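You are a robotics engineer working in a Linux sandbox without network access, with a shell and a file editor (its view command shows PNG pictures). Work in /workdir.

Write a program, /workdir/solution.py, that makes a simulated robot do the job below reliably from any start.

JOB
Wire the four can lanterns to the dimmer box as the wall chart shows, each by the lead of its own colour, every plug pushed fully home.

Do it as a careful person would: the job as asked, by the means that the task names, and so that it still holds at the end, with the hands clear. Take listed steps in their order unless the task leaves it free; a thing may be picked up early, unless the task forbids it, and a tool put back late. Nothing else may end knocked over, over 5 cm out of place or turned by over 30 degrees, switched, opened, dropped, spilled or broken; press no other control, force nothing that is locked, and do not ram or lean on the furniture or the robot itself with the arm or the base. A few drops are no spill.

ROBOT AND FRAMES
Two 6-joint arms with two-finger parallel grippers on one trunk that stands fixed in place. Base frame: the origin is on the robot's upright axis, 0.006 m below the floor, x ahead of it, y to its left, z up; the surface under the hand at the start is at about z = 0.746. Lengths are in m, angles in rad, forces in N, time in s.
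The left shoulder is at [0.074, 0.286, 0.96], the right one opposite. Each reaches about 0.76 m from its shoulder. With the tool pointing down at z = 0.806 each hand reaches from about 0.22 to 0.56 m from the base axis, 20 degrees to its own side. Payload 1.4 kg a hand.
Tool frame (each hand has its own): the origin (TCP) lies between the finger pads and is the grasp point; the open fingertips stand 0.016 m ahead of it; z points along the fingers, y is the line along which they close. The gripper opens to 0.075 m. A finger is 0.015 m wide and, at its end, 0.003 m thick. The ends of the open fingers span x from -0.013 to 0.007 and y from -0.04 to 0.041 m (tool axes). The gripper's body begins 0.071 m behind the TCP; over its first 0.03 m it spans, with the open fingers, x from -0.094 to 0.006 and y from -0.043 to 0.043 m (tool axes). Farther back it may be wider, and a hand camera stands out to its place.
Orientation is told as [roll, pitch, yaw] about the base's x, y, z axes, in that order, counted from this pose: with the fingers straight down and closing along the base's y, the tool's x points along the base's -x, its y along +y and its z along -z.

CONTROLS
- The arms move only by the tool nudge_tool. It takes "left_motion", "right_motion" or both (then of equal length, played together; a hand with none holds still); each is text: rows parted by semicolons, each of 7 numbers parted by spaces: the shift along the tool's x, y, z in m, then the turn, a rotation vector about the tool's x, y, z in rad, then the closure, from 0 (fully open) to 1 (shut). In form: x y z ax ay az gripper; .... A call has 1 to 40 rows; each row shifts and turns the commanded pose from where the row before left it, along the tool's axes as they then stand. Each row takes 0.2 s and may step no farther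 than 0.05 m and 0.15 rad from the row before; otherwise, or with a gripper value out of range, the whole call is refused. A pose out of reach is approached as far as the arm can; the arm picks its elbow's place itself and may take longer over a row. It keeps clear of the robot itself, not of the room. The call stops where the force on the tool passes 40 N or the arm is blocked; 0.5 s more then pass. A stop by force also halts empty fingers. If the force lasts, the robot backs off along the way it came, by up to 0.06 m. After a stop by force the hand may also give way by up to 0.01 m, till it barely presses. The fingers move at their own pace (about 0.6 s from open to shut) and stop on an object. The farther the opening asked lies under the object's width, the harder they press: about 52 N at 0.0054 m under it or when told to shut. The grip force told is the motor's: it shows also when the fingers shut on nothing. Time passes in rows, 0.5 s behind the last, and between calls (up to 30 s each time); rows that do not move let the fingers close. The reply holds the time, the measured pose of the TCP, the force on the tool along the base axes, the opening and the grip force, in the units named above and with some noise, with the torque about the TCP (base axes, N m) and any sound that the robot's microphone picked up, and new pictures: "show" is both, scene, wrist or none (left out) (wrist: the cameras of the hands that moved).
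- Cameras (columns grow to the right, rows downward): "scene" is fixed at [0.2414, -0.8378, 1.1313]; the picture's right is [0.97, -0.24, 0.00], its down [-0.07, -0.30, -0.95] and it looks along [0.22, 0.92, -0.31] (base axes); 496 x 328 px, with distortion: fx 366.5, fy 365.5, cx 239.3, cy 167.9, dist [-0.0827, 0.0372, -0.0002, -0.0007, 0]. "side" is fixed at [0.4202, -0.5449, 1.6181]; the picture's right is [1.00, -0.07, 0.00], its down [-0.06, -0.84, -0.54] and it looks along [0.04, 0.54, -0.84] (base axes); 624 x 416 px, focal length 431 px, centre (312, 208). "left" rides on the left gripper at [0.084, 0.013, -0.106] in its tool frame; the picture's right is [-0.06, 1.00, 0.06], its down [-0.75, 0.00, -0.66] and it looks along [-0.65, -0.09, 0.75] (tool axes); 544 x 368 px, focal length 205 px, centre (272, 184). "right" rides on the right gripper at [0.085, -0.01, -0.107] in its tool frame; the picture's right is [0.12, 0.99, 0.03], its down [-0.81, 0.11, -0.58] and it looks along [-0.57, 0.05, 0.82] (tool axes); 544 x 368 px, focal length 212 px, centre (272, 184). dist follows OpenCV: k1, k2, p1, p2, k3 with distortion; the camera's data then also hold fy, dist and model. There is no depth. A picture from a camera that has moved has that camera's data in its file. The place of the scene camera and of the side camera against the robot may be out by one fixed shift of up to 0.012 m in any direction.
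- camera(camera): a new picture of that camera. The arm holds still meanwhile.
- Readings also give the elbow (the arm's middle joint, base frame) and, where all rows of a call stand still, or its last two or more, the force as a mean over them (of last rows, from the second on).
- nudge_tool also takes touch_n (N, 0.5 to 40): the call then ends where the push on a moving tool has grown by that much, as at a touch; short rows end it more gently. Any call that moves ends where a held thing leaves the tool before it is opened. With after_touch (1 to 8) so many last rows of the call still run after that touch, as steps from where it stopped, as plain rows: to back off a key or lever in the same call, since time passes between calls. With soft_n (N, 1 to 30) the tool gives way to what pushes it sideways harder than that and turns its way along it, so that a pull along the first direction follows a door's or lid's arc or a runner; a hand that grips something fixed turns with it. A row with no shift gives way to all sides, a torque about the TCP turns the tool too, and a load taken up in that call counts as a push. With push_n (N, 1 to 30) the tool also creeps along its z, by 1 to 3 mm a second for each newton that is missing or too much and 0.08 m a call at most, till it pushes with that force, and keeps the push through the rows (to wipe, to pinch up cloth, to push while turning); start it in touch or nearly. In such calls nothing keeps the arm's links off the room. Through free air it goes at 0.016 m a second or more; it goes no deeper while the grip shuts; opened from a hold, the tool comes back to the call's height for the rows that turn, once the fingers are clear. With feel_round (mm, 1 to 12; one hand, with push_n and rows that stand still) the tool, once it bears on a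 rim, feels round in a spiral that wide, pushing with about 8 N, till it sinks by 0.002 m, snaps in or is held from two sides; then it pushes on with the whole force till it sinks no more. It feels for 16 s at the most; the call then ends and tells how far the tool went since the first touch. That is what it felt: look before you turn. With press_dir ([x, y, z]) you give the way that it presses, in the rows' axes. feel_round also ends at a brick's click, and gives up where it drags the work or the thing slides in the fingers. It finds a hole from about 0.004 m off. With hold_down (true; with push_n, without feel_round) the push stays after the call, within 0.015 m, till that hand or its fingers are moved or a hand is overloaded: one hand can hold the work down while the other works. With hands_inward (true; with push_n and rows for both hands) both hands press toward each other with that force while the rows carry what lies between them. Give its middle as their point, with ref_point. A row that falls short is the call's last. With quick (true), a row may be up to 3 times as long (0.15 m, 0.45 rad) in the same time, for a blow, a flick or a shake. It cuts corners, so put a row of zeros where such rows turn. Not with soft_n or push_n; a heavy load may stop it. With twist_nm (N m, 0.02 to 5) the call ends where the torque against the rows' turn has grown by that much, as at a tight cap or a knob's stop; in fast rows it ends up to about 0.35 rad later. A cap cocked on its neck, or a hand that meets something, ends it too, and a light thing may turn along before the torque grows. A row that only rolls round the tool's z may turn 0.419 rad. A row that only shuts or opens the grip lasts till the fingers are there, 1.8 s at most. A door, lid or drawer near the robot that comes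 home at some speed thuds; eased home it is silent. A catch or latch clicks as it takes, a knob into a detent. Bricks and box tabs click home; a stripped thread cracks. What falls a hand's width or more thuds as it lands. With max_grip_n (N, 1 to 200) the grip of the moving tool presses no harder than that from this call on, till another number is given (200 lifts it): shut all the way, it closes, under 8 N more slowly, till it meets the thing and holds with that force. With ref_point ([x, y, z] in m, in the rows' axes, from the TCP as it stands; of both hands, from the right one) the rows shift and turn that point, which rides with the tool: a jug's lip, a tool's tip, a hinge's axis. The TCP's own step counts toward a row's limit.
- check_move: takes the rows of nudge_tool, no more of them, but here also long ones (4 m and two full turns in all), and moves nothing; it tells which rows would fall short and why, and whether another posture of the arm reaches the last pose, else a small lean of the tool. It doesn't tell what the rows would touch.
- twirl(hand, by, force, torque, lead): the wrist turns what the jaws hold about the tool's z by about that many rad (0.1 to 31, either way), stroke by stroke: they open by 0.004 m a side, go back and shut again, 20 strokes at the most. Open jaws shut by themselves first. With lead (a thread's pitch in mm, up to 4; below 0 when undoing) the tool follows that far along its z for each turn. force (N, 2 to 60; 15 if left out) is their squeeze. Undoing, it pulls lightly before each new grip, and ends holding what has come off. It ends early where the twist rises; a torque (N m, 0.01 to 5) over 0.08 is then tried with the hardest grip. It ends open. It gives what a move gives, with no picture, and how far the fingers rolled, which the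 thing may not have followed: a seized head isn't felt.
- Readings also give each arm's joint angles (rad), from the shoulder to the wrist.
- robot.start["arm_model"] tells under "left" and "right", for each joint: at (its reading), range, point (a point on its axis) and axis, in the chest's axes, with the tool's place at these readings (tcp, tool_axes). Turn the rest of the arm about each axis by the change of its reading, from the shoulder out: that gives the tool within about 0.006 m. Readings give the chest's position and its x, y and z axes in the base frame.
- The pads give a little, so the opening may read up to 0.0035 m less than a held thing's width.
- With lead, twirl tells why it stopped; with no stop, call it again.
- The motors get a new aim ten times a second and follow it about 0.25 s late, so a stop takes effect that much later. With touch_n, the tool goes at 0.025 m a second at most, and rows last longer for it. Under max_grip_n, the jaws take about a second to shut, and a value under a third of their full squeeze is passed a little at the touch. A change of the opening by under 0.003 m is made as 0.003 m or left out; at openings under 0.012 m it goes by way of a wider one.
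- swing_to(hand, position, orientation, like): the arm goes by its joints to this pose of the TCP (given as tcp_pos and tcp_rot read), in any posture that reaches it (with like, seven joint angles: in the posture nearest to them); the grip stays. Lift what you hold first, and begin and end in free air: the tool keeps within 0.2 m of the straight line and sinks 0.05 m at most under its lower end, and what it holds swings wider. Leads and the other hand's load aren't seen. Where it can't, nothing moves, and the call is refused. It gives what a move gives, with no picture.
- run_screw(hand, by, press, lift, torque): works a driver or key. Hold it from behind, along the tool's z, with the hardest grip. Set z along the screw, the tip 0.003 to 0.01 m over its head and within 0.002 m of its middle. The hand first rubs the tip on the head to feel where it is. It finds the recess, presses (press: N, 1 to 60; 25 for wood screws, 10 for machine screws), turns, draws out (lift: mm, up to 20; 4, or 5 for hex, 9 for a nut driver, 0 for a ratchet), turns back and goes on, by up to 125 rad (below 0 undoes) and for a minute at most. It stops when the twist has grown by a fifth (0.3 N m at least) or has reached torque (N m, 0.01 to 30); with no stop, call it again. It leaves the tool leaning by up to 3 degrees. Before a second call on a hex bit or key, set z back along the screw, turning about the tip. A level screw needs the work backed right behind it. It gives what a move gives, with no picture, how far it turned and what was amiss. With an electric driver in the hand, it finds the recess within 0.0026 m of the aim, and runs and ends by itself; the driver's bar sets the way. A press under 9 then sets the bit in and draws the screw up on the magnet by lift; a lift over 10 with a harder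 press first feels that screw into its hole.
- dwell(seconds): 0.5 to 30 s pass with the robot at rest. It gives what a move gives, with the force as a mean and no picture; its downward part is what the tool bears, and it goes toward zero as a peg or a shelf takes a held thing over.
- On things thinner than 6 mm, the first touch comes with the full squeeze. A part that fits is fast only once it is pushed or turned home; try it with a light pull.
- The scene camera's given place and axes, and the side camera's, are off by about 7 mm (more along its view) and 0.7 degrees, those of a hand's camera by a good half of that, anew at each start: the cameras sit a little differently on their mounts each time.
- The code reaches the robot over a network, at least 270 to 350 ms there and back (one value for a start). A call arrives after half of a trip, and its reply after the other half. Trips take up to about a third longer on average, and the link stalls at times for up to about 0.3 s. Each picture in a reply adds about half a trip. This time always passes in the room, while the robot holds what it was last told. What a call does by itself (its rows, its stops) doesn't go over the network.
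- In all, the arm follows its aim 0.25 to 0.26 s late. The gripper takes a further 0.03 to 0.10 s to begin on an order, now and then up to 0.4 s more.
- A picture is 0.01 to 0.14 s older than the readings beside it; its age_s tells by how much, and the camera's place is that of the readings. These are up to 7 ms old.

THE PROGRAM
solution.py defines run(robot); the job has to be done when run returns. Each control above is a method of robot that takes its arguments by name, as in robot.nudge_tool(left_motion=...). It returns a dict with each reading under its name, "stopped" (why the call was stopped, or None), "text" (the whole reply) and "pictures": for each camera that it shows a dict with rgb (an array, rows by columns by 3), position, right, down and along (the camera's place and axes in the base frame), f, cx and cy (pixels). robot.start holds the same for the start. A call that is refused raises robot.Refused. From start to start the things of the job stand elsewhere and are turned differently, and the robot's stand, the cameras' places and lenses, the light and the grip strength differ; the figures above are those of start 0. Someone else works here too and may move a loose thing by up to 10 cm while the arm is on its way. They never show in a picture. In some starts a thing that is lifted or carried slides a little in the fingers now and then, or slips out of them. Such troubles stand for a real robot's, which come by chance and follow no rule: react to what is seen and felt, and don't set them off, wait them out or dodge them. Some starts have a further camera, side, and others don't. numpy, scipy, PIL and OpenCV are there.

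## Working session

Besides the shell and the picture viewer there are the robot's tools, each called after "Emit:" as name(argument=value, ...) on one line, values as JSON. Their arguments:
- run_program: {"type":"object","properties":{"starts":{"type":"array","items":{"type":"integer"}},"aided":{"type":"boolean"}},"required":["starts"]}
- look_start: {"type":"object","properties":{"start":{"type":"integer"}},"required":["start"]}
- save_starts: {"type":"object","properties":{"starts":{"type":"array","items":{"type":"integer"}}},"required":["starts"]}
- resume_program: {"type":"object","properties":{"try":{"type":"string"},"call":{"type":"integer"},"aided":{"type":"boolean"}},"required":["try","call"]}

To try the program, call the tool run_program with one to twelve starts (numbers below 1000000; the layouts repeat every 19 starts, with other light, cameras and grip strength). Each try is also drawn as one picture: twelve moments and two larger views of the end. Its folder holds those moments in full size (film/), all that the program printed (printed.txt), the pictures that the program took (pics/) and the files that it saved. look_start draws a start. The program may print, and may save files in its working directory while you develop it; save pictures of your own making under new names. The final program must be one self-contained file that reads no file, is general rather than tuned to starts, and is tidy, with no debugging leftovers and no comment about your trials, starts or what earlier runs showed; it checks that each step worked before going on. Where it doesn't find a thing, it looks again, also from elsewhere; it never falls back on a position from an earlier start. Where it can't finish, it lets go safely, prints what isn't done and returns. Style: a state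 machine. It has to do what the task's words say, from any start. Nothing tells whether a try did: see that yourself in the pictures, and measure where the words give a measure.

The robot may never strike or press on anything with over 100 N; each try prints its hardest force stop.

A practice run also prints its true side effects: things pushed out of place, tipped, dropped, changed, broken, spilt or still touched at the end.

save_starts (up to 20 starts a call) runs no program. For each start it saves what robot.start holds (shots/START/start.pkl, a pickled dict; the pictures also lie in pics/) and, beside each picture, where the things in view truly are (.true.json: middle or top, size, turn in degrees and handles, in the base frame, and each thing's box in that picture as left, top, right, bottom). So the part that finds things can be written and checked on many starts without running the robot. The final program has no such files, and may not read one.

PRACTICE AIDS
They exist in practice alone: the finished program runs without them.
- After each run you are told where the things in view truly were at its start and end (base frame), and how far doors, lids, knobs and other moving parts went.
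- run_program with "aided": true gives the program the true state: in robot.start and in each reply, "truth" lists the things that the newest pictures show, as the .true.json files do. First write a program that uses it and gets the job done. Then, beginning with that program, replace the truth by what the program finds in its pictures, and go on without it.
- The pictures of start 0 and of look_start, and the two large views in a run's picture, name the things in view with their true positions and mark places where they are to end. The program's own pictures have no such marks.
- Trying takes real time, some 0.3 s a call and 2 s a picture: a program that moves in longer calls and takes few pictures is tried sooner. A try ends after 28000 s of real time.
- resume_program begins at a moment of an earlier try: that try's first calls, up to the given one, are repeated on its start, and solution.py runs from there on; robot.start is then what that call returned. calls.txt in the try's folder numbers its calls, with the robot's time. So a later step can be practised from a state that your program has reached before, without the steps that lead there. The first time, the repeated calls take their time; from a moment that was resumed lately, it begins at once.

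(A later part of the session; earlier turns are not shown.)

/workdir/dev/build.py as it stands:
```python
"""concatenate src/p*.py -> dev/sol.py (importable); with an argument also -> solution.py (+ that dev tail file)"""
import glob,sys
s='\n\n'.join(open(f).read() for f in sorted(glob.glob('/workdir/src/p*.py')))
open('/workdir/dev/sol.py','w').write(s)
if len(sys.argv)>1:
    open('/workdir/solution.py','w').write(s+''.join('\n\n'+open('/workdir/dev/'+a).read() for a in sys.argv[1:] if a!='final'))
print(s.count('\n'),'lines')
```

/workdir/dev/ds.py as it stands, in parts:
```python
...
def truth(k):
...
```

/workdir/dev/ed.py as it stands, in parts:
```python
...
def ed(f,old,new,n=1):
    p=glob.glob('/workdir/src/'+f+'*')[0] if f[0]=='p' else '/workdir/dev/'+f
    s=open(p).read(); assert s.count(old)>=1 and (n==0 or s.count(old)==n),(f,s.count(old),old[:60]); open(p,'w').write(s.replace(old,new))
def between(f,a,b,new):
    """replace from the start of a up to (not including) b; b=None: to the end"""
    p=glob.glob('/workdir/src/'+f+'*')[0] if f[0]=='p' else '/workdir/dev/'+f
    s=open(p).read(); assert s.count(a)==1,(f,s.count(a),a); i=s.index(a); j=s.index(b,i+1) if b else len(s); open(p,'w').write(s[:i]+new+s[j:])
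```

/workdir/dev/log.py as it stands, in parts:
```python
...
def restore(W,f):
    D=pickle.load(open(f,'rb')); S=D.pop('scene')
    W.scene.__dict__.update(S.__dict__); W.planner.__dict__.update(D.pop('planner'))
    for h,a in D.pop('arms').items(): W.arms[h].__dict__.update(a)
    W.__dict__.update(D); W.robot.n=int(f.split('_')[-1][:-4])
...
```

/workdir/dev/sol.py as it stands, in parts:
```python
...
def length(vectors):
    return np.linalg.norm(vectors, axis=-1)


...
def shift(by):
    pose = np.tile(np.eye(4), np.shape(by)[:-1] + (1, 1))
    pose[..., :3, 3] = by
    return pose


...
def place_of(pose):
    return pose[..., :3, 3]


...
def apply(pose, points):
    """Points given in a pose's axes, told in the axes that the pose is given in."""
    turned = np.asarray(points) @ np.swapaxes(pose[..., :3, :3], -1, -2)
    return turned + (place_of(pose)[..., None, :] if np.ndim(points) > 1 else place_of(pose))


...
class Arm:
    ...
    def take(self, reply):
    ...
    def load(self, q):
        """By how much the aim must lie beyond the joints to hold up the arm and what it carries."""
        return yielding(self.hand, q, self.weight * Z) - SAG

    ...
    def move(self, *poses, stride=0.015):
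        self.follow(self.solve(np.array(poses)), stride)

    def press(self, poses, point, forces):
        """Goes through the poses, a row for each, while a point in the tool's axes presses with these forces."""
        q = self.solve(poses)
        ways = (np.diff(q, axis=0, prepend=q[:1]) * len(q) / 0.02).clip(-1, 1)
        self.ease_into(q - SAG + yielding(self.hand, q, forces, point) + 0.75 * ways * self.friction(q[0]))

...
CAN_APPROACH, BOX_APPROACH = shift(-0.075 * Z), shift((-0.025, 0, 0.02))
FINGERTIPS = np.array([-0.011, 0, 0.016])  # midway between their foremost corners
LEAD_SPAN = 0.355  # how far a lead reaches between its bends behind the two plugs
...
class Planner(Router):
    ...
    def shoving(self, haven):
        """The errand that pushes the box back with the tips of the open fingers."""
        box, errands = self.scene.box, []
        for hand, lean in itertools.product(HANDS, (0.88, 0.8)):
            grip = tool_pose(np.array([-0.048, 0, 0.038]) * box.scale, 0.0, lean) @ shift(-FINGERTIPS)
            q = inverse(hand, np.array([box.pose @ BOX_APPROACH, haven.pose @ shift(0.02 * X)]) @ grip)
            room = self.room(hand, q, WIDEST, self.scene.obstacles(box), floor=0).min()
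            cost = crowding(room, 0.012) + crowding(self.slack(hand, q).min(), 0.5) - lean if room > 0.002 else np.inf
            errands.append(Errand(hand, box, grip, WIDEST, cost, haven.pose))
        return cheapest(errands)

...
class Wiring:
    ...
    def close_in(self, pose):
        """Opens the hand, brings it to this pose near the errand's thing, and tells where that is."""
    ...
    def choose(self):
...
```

View /workdir/runs/038_start191/film.png

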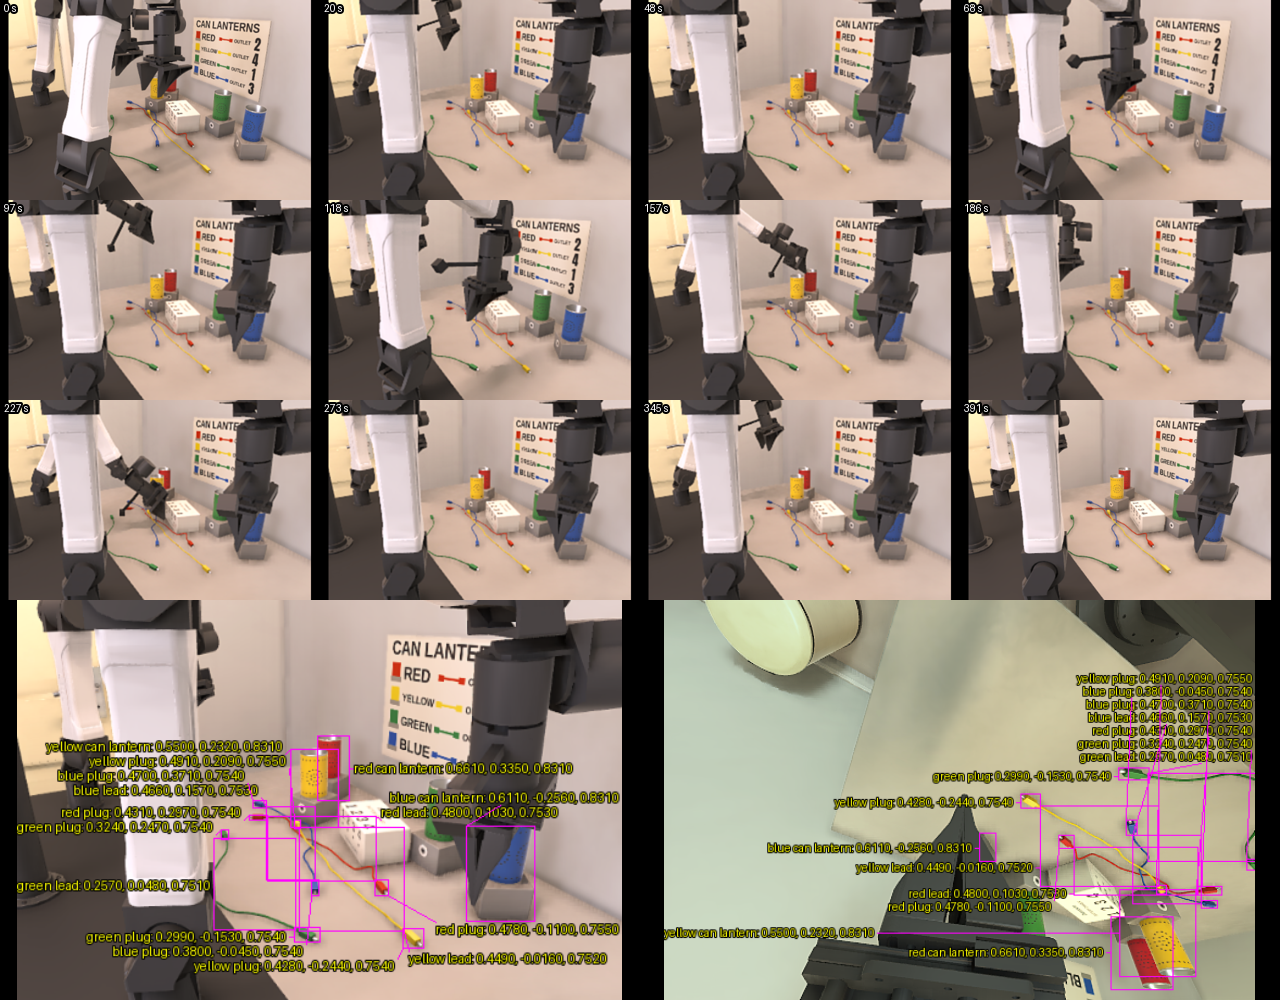

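View /workdir/runs/038_start208/film.png

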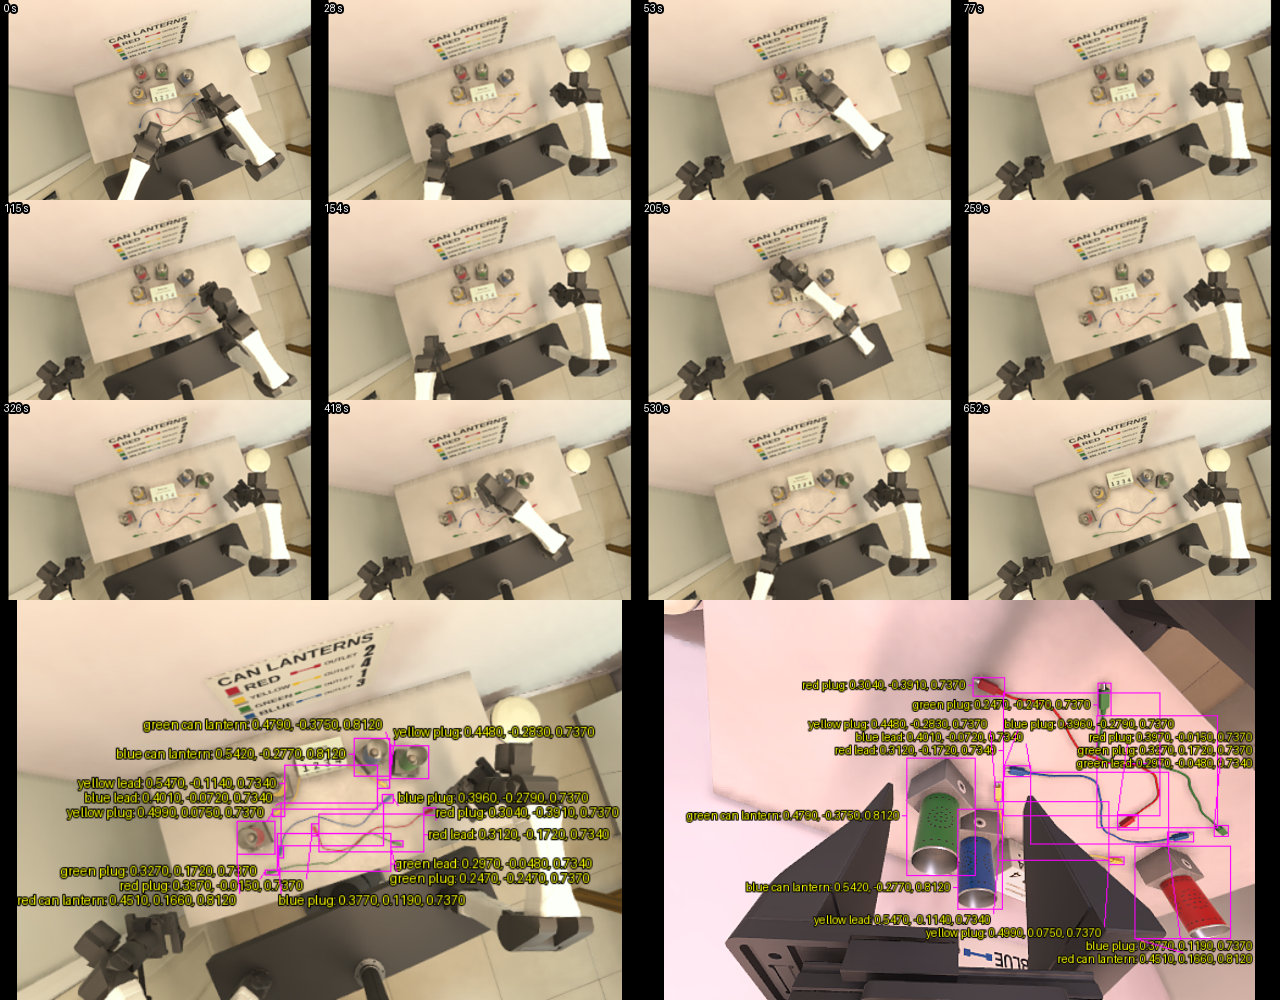

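```bash
cd /workdir && cat dev/maps.py && cat dev/rp.py && ls runs/038_start208/pics | tail -30 && cat dev/mont.py
```

```text
"""maps.py run n1 n2 ... : lead maps of snapshots"""
from rp import *
from draw import draw
import sys
ims=[];L=[]
for a in sys.argv[1:]:
    if 'start' in a: R=Run(a); continue
    ims.append(draw(R.snap(int(a))['scene'])[40:]); L.append(R.d.split('start')[-1]+':'+a)
mont(ims,3,'/workdir/view/a.png',L)
"""replay helpers: views and snapshots of a run"""
import os; os.path.exists("/workdir/view/a.png") and os.remove("/workdir/view/a.png")
from sol import *
import glob,json,pickle
from mont import mont
np.set_printoptions(precision=1,suppress=True,linewidth=200)
class Run:
    def __init__(s,name):
        s.d=d=glob.glob('/workdir/runs/'+name)[0]
        C=[int(l.split()[0]) for l in open(d+'/calls.txt') if 'camera' in l and l[0].isdigit()]
        F=sorted([f for f in glob.glob(d+'/pics/*.png') if '/000_' not in f],key=lambda f:int(f.split('/')[-1].split('_')[0]))
        s.mv=pickle.load(open(d+'/moves.pkl','rb'))
        s.M=dict(zip(C[::-1],F[::-1])); s.N=sorted(int(f.split('_')[-1][:-4]) for f in glob.glob(d+'/snap_*.pkl'))
    def snap(s,n):
        D=pickle.load(open(f'{s.d}/snap_{max(k for k in s.N if k<=n)}.pkl','rb')); S=D['scene']
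        S.leads={c:g for c,g in S.leads.items() if g.dtype!=np.uint8}
        if not hasattr(S,'rolls'): S.rolls=dict(S.seated); S.seated=list(S.seated); S.close_ups=[]; S.snapped=set(S.seated)
        for t in S.standing+S.plugs: t.leeway=getattr(t,'leeway',ANYWHERE)
        return D
    def view(s,n,S=None,opening=None):
        f=s.M[n]; h=f.split('_')[-1][:-4]; J=json.load(open(f[:-4]+'.json')); J['rgb']=cv2.imread(f)[...,::-1]
        if not hasattr(s,'mv'): s.mv=pickle.load(open(s.d+'/moves.pkl','rb'))
        q={m[0]:m[4] for m in s.mv if m[1]<=n}; o=[x for x in HANDS if x!=h][0]
        opening=opening or [m[6] for m in s.mv if m[1]<=n and m[0]==h][-1]
        v=View(J,h,q[h],opening,arm_hulls(o,q[o]+S.offsets[o],0.02,S.mounts[o]) if S and o in q else [])
        return S.set_camera(v) if S else v
def overlay(v,things,z=6,w=30,c=None,pts=()):
    c=np.round(v.project(apply(v.tool,0.012*Z)) if c is None else c).astype(int); lo=c-w
    im=cv2.resize(np.clip(v.image,0,255).astype(np.uint8)[lo[1]:lo[1]+2*w,lo[0]:lo[0]+2*w],None,fx=z,fy=z,interpolation=cv2.INTER_CUBIC)
    px=lambda p:tuple(np.round((p-lo+.5)*z-.5).astype(int).tolist())
    for t in things:
        C=np.array(list(itertools.product((-1,1),repeat=3)))
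        for a,b in itertools.combinations(C,2):
            if (a!=b).sum()==1: cv2.line(im,*[px(v.project(apply(t.frame,x*Plug.HALF))) for x in (a,b)],(255,0,255),1,cv2.LINE_AA)
        cv2.circle(im,px(v.project(apply(t.frame,Plug.TIP*X))),3,(0,255,255),-1)
    for p in pts: cv2.circle(im,px(p),2,(255,255,255),-1)
    return im[::-1,::-1]
def full(v,S,things=None,sight=(),z=1.0):
    im=np.ascontiguousarray(cv2.resize(np.clip(v.image,0,255).astype(np.uint8),None,fx=z,fy=z,interpolation=cv2.INTER_CUBIC))
    px=lambda p:tuple(np.round((np.nan_to_num(p,nan=-99).clip(-3000,3000)+.5)*z-.5).astype(int).tolist())
    C=np.array(list(itertools.product((-1,1),repeat=3)))
    for t in things or S.standing:
        dx,dy,_,lo,hi=t.SOLIDS[0]
        if isinstance(t,Plug): dx=Plug.HALF[0]
        for a,b in itertools.combinations(C,2):
            P=[v.project(apply(t.frame,x*(dx,dy,(hi-lo)/2)+(hi+lo)/2*Z)) for x in (a,b)]
            if (a!=b).sum()==1 and np.isfinite(P).all(): cv2.line(im,*map(px,P),(255,0,255),1,cv2.LINE_AA)
    for s in sight:
        if s.view is v:
            for p,e in zip(s.pixels,s.errors()): cv2.circle(im,px(p),2,(0,255,255) if abs(e)<1.8 else (255,0,0),-1)
    return im[::-1,::-1]
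225_left.json
225_left.png
228_left.json
228_left.png
234_right.json
234_right.png
240_right.json
240_right.png
242_right.json
242_right.png
244_right.json
244_right.png
246_left.json
246_left.png
248_left.json
248_left.png
251_left.json
251_left.png
253_right.json
253_right.png
255_right.json
255_right.png
257_right.json
257_right.png
261_left.json
261_left.png
263_left.json
263_left.png
265_left.json
265_left.png
import pickle,sys,cv2,numpy as np
def load(i): return pickle.load(open(f'/workdir/shots/{i}/start.pkl','rb'))
def mont(ims,cols,out,labels=None):
    h=max(i.shape[0] for i in ims); w=max(i.shape[1] for i in ims)
    rows=(len(ims)+cols-1)//cols
    M=np.zeros((rows*h,cols*w,3),np.uint8)
    for k,i in enumerate(ims):
        if i.ndim==2: i=np.dstack([i]*3)
        i=np.ascontiguousarray(i).copy()
        if labels: cv2.putText(i,str(labels[k]),(4,16),0,0.55,(255,0,255),2)
        M[k//cols*h:k//cols*h+i.shape[0],k%cols*w:k%cols*w+i.shape[1]]=i
    cv2.imwrite(out,M[...,::-1])
if __name__=='__main__':
    S=[load(i) for i in range(19)]
    for c in ['scene','side','left','right']:
        mont([s['pictures'][c]['rgb'] for s in S[:9]],3,f'view/{c}_a.png',list(range(9)))
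        mont([s['pictures'][c]['rgb'] for s in S[9:]],3,f'view/{c}_b.png',list(range(9,19)))
```

```bash
cd /workdir && cat src/p5_arm.py && grep -n "def havens" -A28 src/p4_scene.py
```

```text
# ---------------------------------------------------------------- the arms

STIFFNESS = np.array([80, 80, 80, 13, 10, 10.0])  # N m a rad
SAG = np.array([0, 2, 3.6, 1.8, 0, 0]) / 1000  # by how much each joint sinks under its aim
FRICTION = np.array([5.5, 1, 1, 9, 11.3, 10.5]) / 1000  # by how much each joint trails its aim
REACH_FRICTION = np.array([0, 58, 50, 83, 0, 0]) / 1000  # and how much more for each m that it holds the hand out
LEVERS = np.array([0.5, 0.4, 0.4, 0.25, 0.25, 0.25])  # about how far the hand moves for a rad of each joint
WIDEST = 0.075


def between(start, goal, stride):
    """Evenly spaced joint angles from after the start up to the goal."""
    return np.linspace(start, goal, 2 + int(length((goal - start) * LEVERS) / stride))[1:]


def yielding(hand, q, force, point=(0, 0, 0)):
    """By how much the aim must lie beyond the joints for a point in the tool's axes to press with a force."""
    slopes = jacobian(hand, q, apply(forward(hand, q), point))[..., :3]
    return np.einsum("...jk,...k->...j", slopes, force) / STIFFNESS


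class Arm:
    """Drives one arm by its true joint angles, allowing for its soft joints and their friction."""

    def __init__(self, robot, hand, scene):
        self.robot, self.hand, self.scene = robot, hand, scene
        self.closure, self.squeeze, self.weight, self.snapped = 0.0, 200, 0.0, False
        self.take(robot.start)
        self.command = self.readings

    def take(self, reply):
        pose = shift(reply[f"{self.hand}_tcp_pos"])
        pose[:3, :3] = Rotation.from_euler("xyz", reply[f"{self.hand}_tcp_rot"]).as_matrix()
        self.readings = inverse(self.hand, pose @ FINGERS_DOWN)
        if np.isnan(self.readings).any():
            self.readings = np.delete(reply[f"{self.hand}_joint angles"], 2)
        self.opening = reply[f"{self.hand}_width"]
        self.force = np.array(reply[f"{self.hand}_wrist_force"])
        self.snapped |= "snap" in str(reply.get("heard"))

    @property
    def q(self):
        return self.readings + self.scene.offsets[self.hand]

    @property
    def aim(self):
        return self.command + self.scene.offsets[self.hand]

    @property
    def tool(self):
        return forward(self.hand, self.q)

    def reset_aim(self):
        """Gives the arm an absolute aim, so that the rows after it start from a known pose."""
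        pose = forward(self.hand, self.readings)
        angles = Rotation.from_matrix((pose @ FINGERS_DOWN)[:3, :3]).as_euler("xyz")
        try:
            reply = self.robot.swing_to(hand=self.hand, position=place_of(pose).tolist(), orientation=angles.tolist())
        except self.robot.Refused:
            return
        self.command = self.readings
        self.take(reply)

    def drive(self, aims):
        """Leads the aim through these joint angles, a row for each, and lets the arm come to rest."""
        path = [self.command]
        for command in np.clip(aims - self.scene.offsets[self.hand], JOINT_LOW + 0.004, JOINT_HIGH - 0.004):
            step = np.linalg.inv(forward(self.hand, path[-1])) @ forward(self.hand, command)
            rows = 1 + int(max(length(place_of(step)) / 0.046, length(rotation_of(step)) / 0.14))
            path.extend(np.linspace(path[-1], command, rows + 1)[1:])
        poses = forward(self.hand, np.array(path + path[-1:]))
        rows = [" ".join(f"{value:.6f}" for value in (*place_of(step), *rotation_of(step), self.closure))
                for step in np.linalg.inv(poses[:-1]) @ poses[1:]]
        self.command = path[-1]
        for first in range(0, len(rows), 40):
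            motion = {f"{self.hand}_motion": ";".join(rows[first:first + 40])}
            reply = self.robot.nudge_tool(**motion, show="none", max_grip_n=self.squeeze)
            self.take(reply)
            if reply["stopped"] or "out of reach" in reply["text"]:
                self.command = self.readings
                raise Setback(f"the {self.hand} arm stopped: {reply['stopped'] or 'it could not go that far'}")

    def ease_into(self, aims):
        self.drive([*between(self.aim, aims[0], 0.012), *aims[1:]])

    def load(self, q):
        """By how much the aim must lie beyond the joints to hold up the arm and what it carries."""
        return yielding(self.hand, q, self.weight * Z) - SAG

    def friction(self, q):
        tool, pivots, _ = chain(self.hand, q)
        reach = length((apply(tool, (-0.044, 0, -0.12)) - pivots)[:, :2])
        return FRICTION + REACH_FRICTION * reach + 0.15 * abs(yielding(self.hand, q, self.weight * Z))

    def bear(self, weight):
        """Takes up this weight where the hand is, and lets off any other push."""
        self.weight = weight
        self.ease_into([self.q + self.load(self.q)])

    def follow(self, waypoints, stride, lag=None):
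        """Moves through the waypoints, slowing at the end. It gives up where the hand is held back by over the lag."""
        path = np.vstack([self.q] + [between(a, b, stride) for a, b in itertools.pairwise([self.q, *waypoints])])
        if length((path[-1] - path[-2]) * LEVERS) > 0.008:
            path = np.vstack([path[:-1], path[-1] + np.outer((0.3, 0), path[-2] - path[-1])])
        aims, ways = [], ((self.aim - self.q - self.load(self.q)) / self.friction(self.q)).clip(-1, 1)
        for before, q in itertools.pairwise(path):
            ways = np.where(abs(q - before) > 0.002 / len(path), np.sign(q - before), ways)
            aims.append(q + self.load(q) + ways * self.friction(q))
        for rows in np.array_split(np.arange(len(aims)), 1 + len(aims) // 5 if lag else 1):
            self.drive(np.array(aims)[rows])
            if lag and length(place_of(self.tool - forward(self.hand, path[rows[-1] + 1]))) > lag:
                raise Setback(f"something holds the {self.hand} hand back")

    def solve(self, pose):
        q = inverse(self.hand, pose)
        if slack_of(q - self.scene.offsets[self.hand]).min() < -0.08:
            raise Setback(f"the {self.hand} arm does not reach that far")
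        return q

    def move(self, *poses, stride=0.015):
        self.follow(self.solve(np.array(poses)), stride)

    def press(self, poses, point, forces):
        """Goes through the poses, a row for each, while a point in the tool's axes presses with these forces."""
        q = self.solve(poses)
        ways = (np.diff(q, axis=0, prepend=q[:1]) * len(q) / 0.02).clip(-1, 1)
        self.ease_into(q - SAG + yielding(self.hand, q, forces, point) + 0.75 * ways * self.friction(q[0]))

    def set_fingers(self, opening, squeeze=200):
        self.closure, self.squeeze = 1 - opening / WIDEST, squeeze
        self.drive([self.aim])
105:    def havens(self):
106-        """The box, pushed back so far that it is off the leads that lie under it; nothing if it is clear of them."""
107-        depth, width = np.multiply(Box.SOLIDS[0][:2], self.scale)
108-        x, y, _ = apply(np.linalg.inv(self.box.pose), self.other_leads(None)).T
109-        deep = (x + depth)[(abs(y) < width + 0.002) & (x < depth)].max(initial=0)
110-        return [] if deep < 0.004 or self.rolls else [Box("box", self.box.pose @ shift((deep + 0.012) * X), self.scale)]
111-
112-    def plugs_of(self, colour):
113-        return [one for one in self.obstacles() if isinstance(one, Plug) and one.colour == colour]
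114-
115-    def lead_from(self, thing):
116-        """The points of a thing's lead, beginning at its own end."""
117-        lead = self.leads[thing.colour]
118-        return min(lead, lead[::-1], key=lambda points: length(points[0] - thing.end))
119-
120-    def other_leads(self, colour):
121-        return np.vstack([9 * X] + [lead for other, lead in self.leads.items() if other != colour])
122-
123-    def loose_ends(self):
124-        """The loose plugs, and the last piece that is seen of each lead whose second plug was not found."""
125-        return self.plugs + [Piece(colour, shift(lead[-1]), self.scale, lead[-1])
126-                             for colour, lead in self.leads.items() if len(self.plugs_of(colour)) < 2
127-                             and any(socket.colour == colour and socket not in self.rolls for socket in SOCKETS)]
128-
129-    def pieces(self, end):
130-        """Pieces of a lead, ever farther from one of its ends and pointing to it, and how far along each is."""
131-        lead = self.lead_from(end)
132-        for i in range(5, len(lead) - 25, 3):
133-            place, (x, y, _) = np.maximum(lead[i], (-1, -1, self.table + Piece.REST)), lead[i - 2] - lead[i + 2]
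```

```bash
cd /workdir/dev && python3 maps.py 038_start208 122 156 190 224 038_start194 153 038_start195 156 
```

```text
(no output)
```

View /workdir/view/a.png

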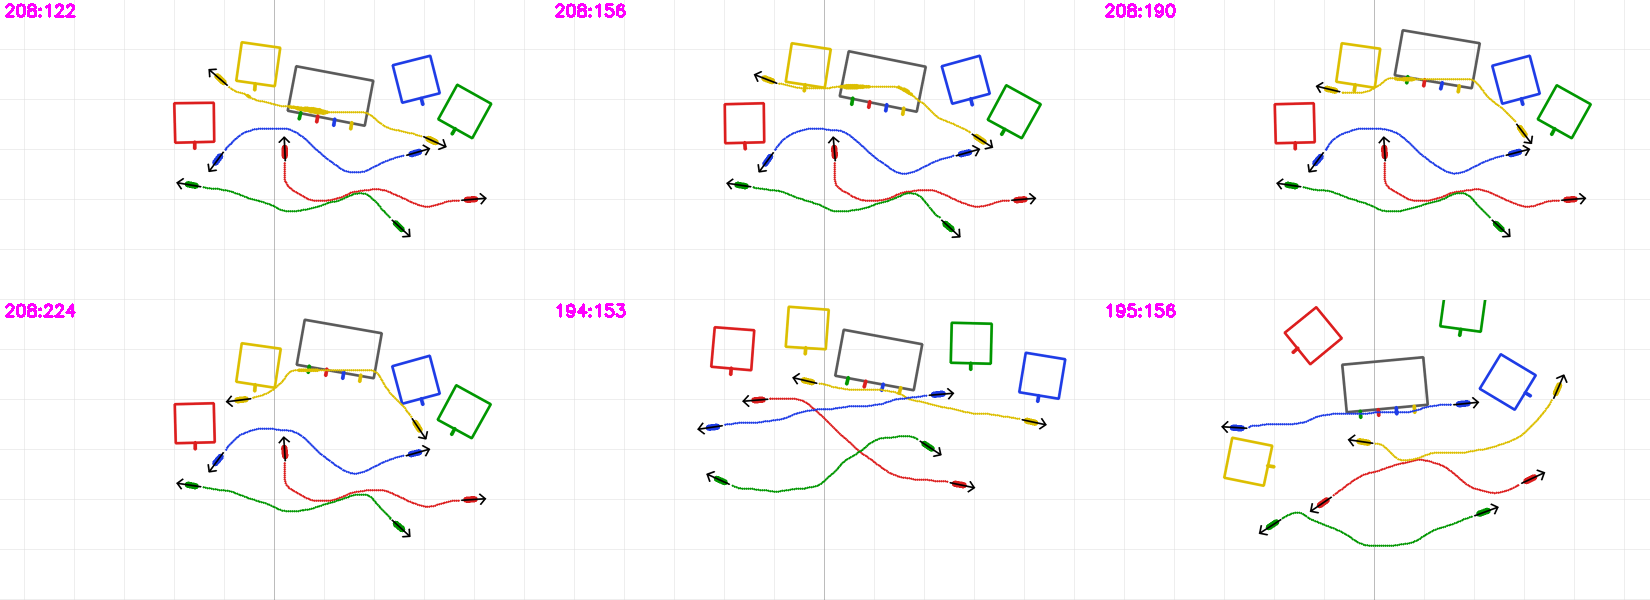

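```bash
cd /workdir && cat dev/x4.py | head -30; python3 - <<'E'
import pickle
T=pickle.load(open('/workdir/runs/038_start208/truth.pkl','rb'))
for n in sorted(T):
    if 118<n<132 or 157<n<166 or 191<n<200:
        print(n,[t for t in T[n] if 'box' in str(t.get('name',t))[:30]])
E
sed -n 120,130p runs/038_start208/calls.txt | cut -c1-150; cat src/p3_things.py | sed -n 1,140p
```

```text
def body(W):
    rng=np.random.default_rng(0); out=[]
    for h,arm in W.arms.items():
        W.scene.mounts[h]=View(W.robot.start['pictures'][h],h,arm.readings,arm.opening,[]).mount
    for h,arm in W.arms.items(): arm.reset_aim(); W.rest(arm); arm.set_fingers(0.032)
    for h,arm in W.arms.items():
        W.travel(arm,tool_pose((0.38,0.15*SIDE[h],0.96),0,0.3)); n=0
        while n<170:
            P=tool_pose((rng.uniform(.15,.36),SIDE[h]*rng.uniform(-.15,.45),rng.uniform(.75,.85)),rng.uniform(-2.5,2.5),rng.choice([.78,.78,.5,.2,-.1]))
            q=inverse(h,P)
            if slack_of(q)<.05: continue
            H=arm_hulls(h,q,.032,W.scene.mounts[h]); m=np.vstack(H[:-1])[:,0].min()
            if not .09<m<.19: continue
            n+=1; Ps=forward(h,np.linspace(arm.aim,q,7)); st=np.linalg.inv(Ps[:-1])@Ps[1:]
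            rows=';'.join(' '.join(f'{v:.6f}' for v in (*place_of(s),*rotation_of(s),arm.closure)) for s in st)
            out.append((h,q,H,W.robot.r.check_move(**{h+'_motion':rows})['text']))
        W.rest(arm)
    pickle.dump(out,open('chk.pkl','wb'))
120 [{'name': 'dimmer box', 'centre': [0.51, -0.106, 0.77], 'size': [0.157, 0.093, 0.074], 'yaw': -100.0, 'tilt': 2, 'foot_top_z': [0.731, 0.808]}]
125 [{'name': 'dimmer box', 'centre': [0.51, -0.106, 0.77], 'size': [0.157, 0.093, 0.074], 'yaw': -100.0, 'tilt': 2, 'foot_top_z': [0.731, 0.808]}]
130 []
159 [{'name': 'dimmer box', 'centre': [0.54, -0.111, 0.77], 'size': [0.157, 0.093, 0.074], 'yaw': -101.0, 'tilt': 1, 'foot_top_z': [0.731, 0.808]}]
164 [{'name': 'dimmer box', 'centre': [0.584, -0.12, 0.77], 'size': [0.157, 0.093, 0.074], 'yaw': -99.0, 'tilt': 1, 'foot_top_z': [0.731, 0.808]}]
193 [{'name': 'dimmer box', 'centre': [0.584, -0.12, 0.77], 'size': [0.157, 0.093, 0.074], 'yaw': -99.0, 'tilt': 1, 'foot_top_z': [0.731, 0.808]}]
198 [{'name': 'dimmer box', 'centre': [0.605, -0.123, 0.77], 'size': [0.157, 0.093, 0.074], 'yaw': -99.0, 'tilt': 2, 'foot_top_z': [0.731, 0.808]}]
120 326.1 s camera
121 332.1 s swing_to
122 333.1 s swing_to
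123 334.9 s nudge_tool
124 341.8 s nudge_tool
125 342.1 s camera
126 344.9 s nudge_tool
127 350.3 s nudge_tool
128 354.9 s nudge_tool
129 359.9 s nudge_tool
130 360.3 s camera
# ---------------------------------------------------------------- the things on the table

ANYWHERE, NEARBY, UNMOVED = (0.02, 0.2), (0.004, 0.04), (0.0007, 0.007)  # how far a thing may be shifted and turned
MARK_NOISE, EDGE_NOISE = 0.3, 0.6  # in pixels


@dataclass
class Sighting:
    """Points of a thing, each seen to lie on the line through a pixel across a normal."""
    view: View
    thing: object
    points: np.ndarray
    pixels: np.ndarray
    normals: np.ndarray
    noise: float
    missed: int = 0  # how many more should have been seen

    @classmethod
    def of_points(cls, view, thing, points, pixels, noise, missed=0):
        return cls(view, thing, np.repeat(np.reshape(points, (-1, 3)), 2, 0),
                   np.repeat(np.reshape(pixels, (-1, 2)), 2, 0), np.tile(np.eye(2), (len(points), 1)), noise, 2 * missed)

    def errors(self):
        seen = self.view.project(apply(self.thing.frame, self.points))
        return np.nan_to_num(((self.pixels - seen) * self.normals).sum(1))


def block_edges(half):
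    """Points along the edges of a block, and for each the normals of the two faces that meet there."""
    points, normals = [], []
    for k, i, j in itertools.product(range(3), (-1, 1), (-1, 1)):
        along, first, second = np.roll(np.eye(3), -k, 0) * [[1], [i], [j]]
        for part in (-0.7, -0.25, 0.25, 0.7):
            points.append((along * part + first + second) * half)
            normals.append((first, second))
    return np.array(points), np.array(normals)


class Thing:
    """A rigid thing. Its x is the way that a plug is pushed in, its z is up; sizes are those at scale 1."""

    SOLIDS = ()  # upright prisms: half depth, half width, radius added all round, bottom, top
    REST = 0.0  # the height of its origin over the table
    GIVE = (0.0007, 0.008)  # how far its height and its tilt may differ from lying flat
    WIDTHS = (0, 0)  # between what openings the fingers stop on it
    SQUEEZE = 200  # how hard they may press it

    def __init__(self, colour, pose, scale):
        self.colour, self.pose, self.scale = colour, pose, scale
        self.known, self.leeway = None, ANYWHERE  # its pose as earlier pictures had it, and how sure that is
        self.rest, self.up = self.REST * scale, Z

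    def __str__(self):
        return f"{self.colour} {type(self).__name__.lower()}"

    @property
    def place(self):
        return place_of(self.pose)

    @property
    def heading(self):
        return heading_of(self.pose)

    @property
    def frame(self):
        return self.pose @ np.diag([self.scale] * 3 + [1])

    @property
    def whereabouts(self):
        return self.colour, *np.round(self.place[:2] / 0.04)

    def footprint(self, margin=0.0):
        """Points all round its foot, in its own axes."""
        depth, width = np.multiply(self.SOLIDS[0][:2], self.scale) + margin
        corners = [(depth * i, width * j, 0) for i, j in ((1, 1), (1, -1), (-1, -1), (-1, 1), (1, 1))]
        return np.vstack([np.linspace(a, b, 6, endpoint=False) for a, b in itertools.pairwise(corners)])

    def expect(self, leeway):
        self.known, self.leeway = self.pose, leeway

    def socket(self, number):
        return self.pose @ shift(self.marks(number)[0].middle * self.scale)

    def hulls(self):
        round_about = np.exp(1j * (np.arange(16) + 0.5) * np.pi / 8)
        return [apply(self.frame, [(np.sign(a.real) * dx + r * a.real, np.sign(a.imag) * dy + r * a.imag, z)
                                   for a in round_about for z in (bottom, top)])
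                for dx, dy, r, bottom, top in self.SOLIDS]

    def distance(self, points):
        local = apply(np.linalg.inv(self.frame), points)
        x, y, z = abs(local[..., 0]), abs(local[..., 1]), local[..., 2]
        least = np.inf
        for dx, dy, r, _, top in self.SOLIDS:
            least = np.minimum(least, corner_distance(corner_distance(x - dx, y - dy) - r, z - top))
        return least * self.scale

    def doubt(self, table):
        """The shift and turn to where it would be expected without pictures, and how sure each of them is."""
        known = self.pose if self.known is None else self.known
        (slide, swing), (sink, tilt) = self.leeway, self.GIVE
        return ([*(place_of(known) - self.place)[:2], table + self.rest - self.place[2],
                 *np.cross(self.pose[:3, 2], self.up)[:2], wrap(heading_of(known) - self.heading)],
                [slide, slide, sink, tilt, tilt, swing])

    def agreed(self, sightings):
        """Those of its points that were seen where its model has them."""
        return [point for s in sightings if s.thing is self for point in s.points[abs(s.errors()) < 1.8]]

    def missing(self, sightings, enough, share):
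        """Whether enough of its points were looked for, and less than this share of them was found."""
        sought = sum(len(s.points) + s.missed for s in sightings if s.thing is self)
        return sought >= enough and len(self.agreed(sightings)) < share * sought

    def confirmed(self, sightings):
        return not self.missing(sightings, 10, 0.55)

    def mark_sightings(self, view, marks, reach, hidden):
        points, pixels, missed = [], [], 0
        covered = widen(hidden, 4)
        for mark in marks:
            pixel, likeness = view.find_mark(mark, self.frame, reach, hidden)
            middle, normal = apply(self.frame, mark.middle), self.pose[:3, :3] @ np.cross(mark.across, mark.up)
            if likeness > 0.72:
                points.append(mark.middle)
                pixels.append(pixel)
            elif unit(view.eye - middle) @ normal > max(0.45, 1.6 * length(view.eye - middle)):
                missed += view.inside(view.project(middle), 20) and sample(covered, view.project(middle[None]))[0] == 0
        return [Sighting.of_points(view, self, points, pixels, MARK_NOISE, missed)]

    def edge_sightings(self, view, points, outward, reach, hidden, dark=False):
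        world = apply(self.frame, points)
        start, normals = view.project(world), view.edge_normals(world, outward @ self.pose[:3, :3].T)
        sought = view.inside(start) & (sample(hidden, start) < 0.5)
        if not sought.any():
            return []
        span = np.clip(reach * view.focal / view.depth(world).mean(), 3, 30)
        found, pixels = (view.find_dark_edges(start, normals, span) if dark
                         else view.find_colour_edges(self.colour, start, normals, span))
        sought &= ~found | (sample(hidden, pixels + 2 * normals) < 0.5) & view.inside(pixels)
```

```bash
cd /workdir && sed -n 140,255p src/p3_things.py; cp runs/038_start208/snap_122.pkl dev/snap_122.pkl; ls dev/x1p.py; cat dev/x1p.py | head -20; cat dev/xl.py | head
```

```text
        sought &= ~found | (sample(hidden, pixels + 2 * normals) < 0.5) & view.inside(pixels)
        found &= sought
        missed = 0 if dark else (sought & ~found).sum()
        return [Sighting(view, self, points[found], pixels[found], normals[found], EDGE_NOISE, missed)]

    def outline(self, view, half, rounding, middle=0):
        """Points on the outline of a block with rounded edges, and the way outward at each."""
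        points, normals = block_edges(half - rounding)
        facing = np.einsum("ijk,ik->ij", normals, apply(np.linalg.inv(self.frame), view.eye) - middle - points)
        outward, seen = unit(np.einsum("ij,ijk->ik", abs(facing[:, ::-1]), normals)), facing.prod(1) < 0
        return (middle + points + outward * rounding)[seen], outward[seen]


def corner_distance(a, b):
    """The signed distance from a corner, given those from its two faces."""
    return np.where((a > 0) & (b > 0), np.sqrt(a * a + b * b), np.maximum(a, b))


class Can(Thing):
    """A lantern as long as it is not known which way it faces."""

    RADIUS, HEIGHT, PAINT = 0.0306, 0.167, (0.0632, 0.1637)
    SOLIDS = ((0.041, 0.041, 0, 0, 0.061), (0, 0, 0.0315, 0.061, HEIGHT))

    def sightings(self, view, reach, hidden):
        x, y, _ = apply(np.linalg.inv(self.frame), view.eye)
        edge = np.arccos(min(0.99, self.RADIUS / np.hypot(x, y)))
        low, high = self.PAINT
        spots = [(side * edge, z, 0) for side in (-1, 1) for z in np.linspace(low + 0.01, high - 0.01, 7)]
        spots += [(a * edge, z, up) for z, up in ((low, -1), (high, 1)) for a in np.linspace(-0.6, 0.6, 5)]
        angle, height, up = np.array(spots).T[..., None]
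        radial = np.cos(angle + np.arctan2(y, x)) * X + np.sin(angle + np.arctan2(y, x)) * Y
        return self.edge_sightings(view, radial * self.RADIUS + height * Z, np.where(up, up * Z, radial), reach, hidden)


class Lantern(Can):
    BASE, WEIGHT = np.array([0.041, 0.041, 0.029]), 10.5
    WIDTHS, SQUEEZE = (0.05, 0.068), 30
    RING = Mark(np.array([-0.041, 0, 0.0385]), -Y, Z, 0.016,
                lambda u, v: 0.5 + 0.5 * (disc(0.0118, u, v) - disc(0.0063, u, v) - disc(0.003, u, v)))

    def marks(self, _):
        return [self.RING]

    def sightings(self, view, reach, hidden):
        points, outward = self.outline(view, self.BASE, 0.002, 0.032 * Z)
        upper, covered = points[:, 2] > 0.015, hidden | widen(view.coloured | view.cover(self.hulls()[1:]), 2)
        return (super().sightings(view, reach, hidden)
                + self.edge_sightings(view, points[upper], outward[upper], reach, covered, dark=True)
                + self.mark_sightings(view, [self.RING], reach, hidden | widen(view.coloured, 1)))


class Box(Thing):
    HEIGHT, PITCH = 0.077, 0.03655
    SOLIDS = ((0.048, 0.082, 0, 0, HEIGHT),)
    GIVE = (0.0015, 0.02)

    def __str__(self):
        return "dimmer box"

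    def marks(self, number):
        """An outlet's hole, the digit over it and the digit on the top."""
        y = (2.5 - number) * self.PITCH
        return [Mark(np.array([-0.048, y, 0.0383]), -Y, Z, 0.008, lambda u, v: 1 - disc(0.003, u, v)),
                Mark(np.array([-0.048, y, 0.0614]), -Y, Z, 0.012,
                     lambda u, v: digit_print(number, u / 0.0196, v / 0.0196)),
                Mark(np.array([-0.0289, y, self.HEIGHT]), -Y, X, 0.0155,
                     lambda u, v: digit_print(number, u / 0.0238, v / 0.0238))]

    def sightings(self, view, reach, hidden):
        marks = [mark for number in STROKES for mark in self.marks(number)]
        return self.mark_sightings(view, marks, reach, hidden | widen(view.coloured, 1))

    def confirmed(self, sightings):
        """Whether each of its digits was seen in its place, and more than once."""
        digits = Counter(y for _, y, z in self.agreed(sightings)[::2] if z > 0.05)
        return sum(count > 1 for count in digits.values()) == len(STROKES)


class Plug(Thing):
    HALF, ROUNDING = np.array([0.0128, 0.0059, 0.0059]), 0.0012
    TIP, TAIL, PIN = 0.0228, 0.0228, 0.009
    SOLIDS = ((TAIL, 0.006, 0, -0.006, 0.006),)
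    REST = 0.006
    GIVE = (0.0008, 0.05)
    WIDTHS = (0.008, 0.0175)
    ON_EDGE = 0.014  # from this width on it is held by two edges
    REVERSED = -6  # below this sense it lies the other way round

    @property
    def end(self):
        """Where its lead ends."""
        return apply(self.frame, -self.TAIL * X)

    def sightings(self, view, reach, hidden):
        return self.edge_sightings(view, *self.outline(view, self.HALF, self.ROUNDING), reach, hidden)

    def sense(self, view, hidden):
        """Above zero if the view shows its colour at its tail and not at its pin, the more so the nearer it is."""
        along = np.array([-0.021, -0.019, -0.017, 0.017, 0.019, 0.021])
        pixels = view.project(apply(self.frame, np.outer(along, X)))
        body = view.cover([apply(self.frame, CORNERS * self.HALF)])
        votes = -np.sign(along) * (sample(view.masks[self.colour], pixels) - 0.4)
        return votes @ sample(~(hidden | widen(body, 1)), pixels) / length(self.place - view.eye) ** 2


class Piece(Thing):
    """A short piece of a lead. Its origin is as high as a plug's, so that the same grips fit."""

    SOLIDS = ((0.01, 0.002, 0, -0.006, 0),)
    REST = Plug.REST
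    WIDTHS, SQUEEZE = (0.0006, 0.0048), 15

    def __init__(self, colour, pose, scale, end):
        super().__init__(colour, pose, scale)
        self.end = end
dev/x1p.py
SNAP='/workdir/runs/025_start15/snap_127.pkl'; A=0.15; NC=2; NP=8; SCHED=[(5,7),(7,9),(9,11),(11,14),(14,18),(17,22)]
"""experiment helpers"""
import numpy as np, time, os, pickle
from scipy.spatial.transform import Rotation as Rot
np.set_printoptions(precision=4,suppress=True,linewidth=200)
R0=np.diag([-1.,1,-1])
def rot(rpy): return Rot.from_euler('xyz',rpy).as_matrix()@R0
def rpy(R): return Rot.from_matrix(R@R0).as_euler('xyz')
def rv(R): return Rot.from_matrix(R).as_rotvec()
def ex(v): return Rot.from_rotvec(v).as_matrix()
LOG=[]
```

```bash
cd /workdir && rm dev/snap_122.pkl && cat > dev/x5.py <<'E'
SNAP='/workdir/runs/038_start208/snap_122.pkl'
def body(W):
    restore(W,SNAP)
    for a in W.arms.values(): a.take(W.robot.start)
    W.choose(); self=W
    arm, box, grip = self.arm, self.errand.thing, self.errand.grip
    grip=shift(0.012*Z)@grip
    def say(k):
        r=W.robot.camera(camera=arm.hand); b=[t for t in r['truth'] if 'box' in t['name']]
        if not b: r=W.robot.camera(camera='scene'); b=[t for t in r['truth'] if 'box' in t['name']]
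        print(k,'tip',apply(np.linalg.inv(pose)@arm.tool,FINGERTIPS)*1000,'F',arm.force@pose[:3,:3],[(t['centre'],t['tilt'],t['foot_top_z']) for t in b])
    far, pose = length(place_of(self.errand.goal) - box.place), self.close_in(box.pose @ BOX_APPROACH @ grip)
    arm.move(pose @ shift(-0.005 * X) @ grip, pose @ shift(0.003 * X) @ grip); say('touch')
    for z,F,V in ((0,3,0),(.006,3.5,2),(.012,3.5,2),(.018,3.5,2)):
        arm.press(pose @ shift(np.linspace(max(0,z-.006)*Z,z*Z,3)) @ grip, FINGERTIPS, F * pose[:3, 0] + V * Z); say((z,F,V))
    for x in (0,.015,.03,.045):
        arm.press(pose @ shift(np.linspace(max(0,x-.015)*X,x*X,4)+z*Z) @ grip, FINGERTIPS, 6 * pose[:3, 0] + V * Z); say((x,6,V))
    ahead=place_of(np.linalg.inv(pose) @ arm.tool @ np.linalg.inv(grip))[0]
    arm.move(pose @ shift(ahead * X) @ grip, pose @ shift((ahead - 0.025) * X) @ grip, stride=0.005); say('end')
    r=W.robot.camera(camera='scene'); print([t for t in r['truth'] if 'yellow' in t['name']])
E
python3 dev/build.py log.py x5.py
```

```text
2134 lines
```

Emit:
resume_program(try="038_start208", call=122, aided=true)

```text
start 208: the program ran to its end; ended at 373 s after 24 calls; force stops 0; side effects: dimmer is still touched; picture: runs/039_start208/film.png
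truly, at the start (base frame, m): green lead middle [0.297, -0.048, 0.734]; green plug middle [0.327, 0.172, 0.737], turned -35.0 degrees; green plug middle [0.247, -0.247, 0.737], turned 163.0 degrees; red lead middle [0.312, -0.172, 0.734]; red plug middle [0.397, -0.015, 0.737], turned 154.0 degrees; red plug middle [0.304, -0.391, 0.737], turned -28.0 degrees; blue lead middle [0.401, -0.072, 0.734]; blue plug middle [0.377, 0.119, 0.737], turned -120.0 degrees; blue plug middle [0.396, -0.279, 0.737], turned -26.0 degrees; yellow lead middle [0.48, -0.096, 0.734]; yellow plug middle [0.539, 0.118, 0.737], turned -119.0 degrees; yellow plug middle [0.42, -0.313, 0.737], turned -52.0 degrees; blue can lantern middle [0.542, -0.277, 0.812], turned -74.0 degrees; dimmer box middle [0.51, -0.106, 0.77], turned -100.0 degrees; yellow can lantern middle [0.569, 0.04, 0.812], turned -98.0 degrees; green can lantern middle [0.637, -0.151, 0.812], turned -23.0 degrees
truly, at the end (base frame, m): green lead middle [0.297, -0.048, 0.734]; green plug middle [0.327, 0.172, 0.737], turned -35.0 degrees; green plug middle [0.247, -0.247, 0.737], turned 163.0 degrees; red lead middle [0.312, -0.172, 0.734]; red plug middle [0.397, -0.015, 0.737], turned 154.0 degrees; red plug middle [0.304, -0.391, 0.737], turned -28.0 degrees; blue lead middle [0.401, -0.072, 0.734]; blue plug middle [0.377, 0.119, 0.737], turned -120.0 degrees; blue plug middle [0.396, -0.279, 0.737], turned -26.0 degrees; yellow lead middle [0.48, -0.096, 0.734]; yellow plug middle [0.54, 0.12, 0.737], turned -113.0 degrees; yellow plug middle [0.419, -0.314, 0.737], turned -70.0 degrees; dimmer box middle [0.534, -0.103, 0.77], turned -111.0 degrees; yellow can lantern middle [0.569, 0.04, 0.812], turned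 -98.0 degrees; blue can lantern middle [0.542, -0.277, 0.812], turned -74.0 degrees; green can lantern middle [0.479, -0.375, 0.812], turned -119.0 degrees
seated 0 errands 3 setbacks 0
```

```bash
cd /workdir && cat runs/039*/out.txt | cut -c1-600
```

```text
[122] t0 r0 choose
 => 122 left dimmer box [ 508 -111] -11 -> ([545.0, -119.0], -11) cost -0.88 lean 0.88 hd -0 roll 0.0 open 0.075
touch tip [-43.5   0.1  45.9] F [-5.3  3.4  1.9] [([0.51, -0.106, 0.77], 2, [0.731, 0.808])]
(0, 3, 0) tip [-39.5  -0.9  49.5] F [ 0.7 -0.7 -1. ] [([0.51, -0.106, 0.77], 2, [0.731, 0.808])]
(0.006, 3.5, 2) tip [-37.4  -1.2  62.9] F [-2.4 -1.  -3.6] [([0.51, -0.106, 0.77], 2, [0.731, 0.808])]
(0.012, 3.5, 2) tip [-37.2  -1.7  69.7] F [-1.1 -2.6 -2.3] [([0.51, -0.106, 0.77], 2, [0.731, 0.808])]
(0.018, 3.5, 2) tip [-37.3  -1.6  72.3] F [-2.   0.1 -3.6] [([0.51, -0.106, 0.77], 2, [0.731, 0.808])]
(0, 6, 2) tip [-37.   -1.6  73.5] F [-4.2 -0.2 -1.3] [([0.51, -0.106, 0.77], 2, [0.731, 0.808])]
(0.015, 6, 2) tip [-22.   -4.2  89.6] F [-11.2   3.8   2.3] [([0.517, -0.106, 0.774], 9, [0.731, 0.818])]
(0.03, 6, 2) tip [  0.5  -5.4 103.4] F [-12.9   5.3   5.4] [([0.53, -0.11, 0.778], 16, [0.73, 0.826])]
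(0.045, 6, 2) tip [ 20.8   1.9 106. ] F [-11.    5.4   4.2] [([0.544, -0.108, 0.778], 16, [0.73, 0.826])]
end tip [21.4 -8.1 88.4] F [ 5.2 -3.8  3.2] [([0.534, -0.103, 0.77], 1, [0.731, 0.809])]
[{'name': 'yellow lead', 'centre': [0.48, -0.096, 0.734], 'corners': [[0.426, -0.295, 0.737], [0.528, 0.103, 0.737], [0.528, 0.103, 0.737], [0.426, -0.295, 0.737]], 'top_z': 0.737}, {'name': 'yellow plug', 'centre': [0.54, 0.12, 0.737], 'size': [0.011, 0.011, 0.044], 'yaw': -113.0, 'tilt': 90, 'foot_top_z': [0.732, 0.743]}, {'name': 'yellow plug', 'centre': [0.419, -0.314, 0.737], 'size': [0.011, 0.011, 0.044], 'yaw': -70.0, 'tilt': 90, 'foot_top_z': [0.732, 0.743]}, {'name': 'yellow can lantern', 'centre': [0.569, 0.04, 0.812], 'size': [0.08, 0.08, 0.161], 'yaw': -98.0, 'tilt': 0, 'foot_top_z
```

```bash
cd /workdir && cat dev/ed.py && cd dev && python3 - <<'E'
from ed import *
ed('p6','FINGERTIPS = np.array([-0.011, 0, 0.016])  # midway between their foremost corners','FINGERTIPS = 0.015 * Z')
ed('p6','np.array([-0.048, 0, 0.038]) * box.scale','np.array([-0.048, 0, 0.036]) * box.scale')
between('p7','        arm.move(pose @ shift(-0.005 * X) @ grip, pose @ shift(0.003 * X) @ grip)','        arm.move(pose @ shift(ahead * X) @ grip','''        arm.move(pose @ shift(-0.005 * X) @ grip, pose @ shift(0.005 * X) @ grip)
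        ahead, rise, push = 0, 0.012, 4
        while ahead < far and push < 20:
            force = push * pose[:3, 0] + min(500 * (0.012 - rise), 0.6 * push) * Z
            arm.press(pose @ shift([(ahead, 0, rise * (push > 4))]) @ grip, FINGERTIPS, force)
            before, (ahead, _, rise) = ahead, place_of(np.linalg.inv(pose) @ arm.tool @ np.linalg.inv(grip))
            push += ahead < before + 0.005
''')
E
sed -n '/def shove_box/,/return State.LOOK/p' ../src/p7_machine.py
```

```text
"""ed(file, old, new): exact single replacement in a source part"""
import glob
def ed(f,old,new,n=1):
    p=glob.glob('/workdir/src/'+f+'*')[0] if f[0]=='p' else '/workdir/dev/'+f
    s=open(p).read(); assert s.count(old)>=1 and (n==0 or s.count(old)==n),(f,s.count(old),old[:60]); open(p,'w').write(s.replace(old,new))
def between(f,a,b,new):
    """replace from the start of a up to (not including) b; b=None: to the end"""
    p=glob.glob('/workdir/src/'+f+'*')[0] if f[0]=='p' else '/workdir/dev/'+f
    s=open(p).read(); assert s.count(a)==1,(f,s.count(a),a); i=s.index(a); j=s.index(b,i+1) if b else len(s); open(p,'w').write(s[:i]+new+s[j:])
    def shove_box(self):
        """Presses the fingertips on the box's front, raises that over the leads and slides the box back."""
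        arm, box, grip = self.arm, self.errand.thing, self.errand.grip
        self.planner.failures[box.colour] += 1
        far, pose = length(place_of(self.errand.goal) - box.place), self.close_in(box.pose @ BOX_APPROACH @ grip)
        arm.move(pose @ shift(-0.005 * X) @ grip, pose @ shift(0.005 * X) @ grip)
        ahead, rise, push = 0, 0.012, 4
        while ahead < far and push < 20:
            force = push * pose[:3, 0] + min(500 * (0.012 - rise), 0.6 * push) * Z
            arm.press(pose @ shift([(ahead, 0, rise * (push > 4))]) @ grip, FINGERTIPS, force)
            before, (ahead, _, rise) = ahead, place_of(np.linalg.inv(pose) @ arm.tool @ np.linalg.inv(grip))
            push += ahead < before + 0.005
        arm.move(pose @ shift(ahead * X) @ grip, pose @ shift((ahead - 0.025) * X) @ grip, stride=0.005)
        return State.LOOK
```

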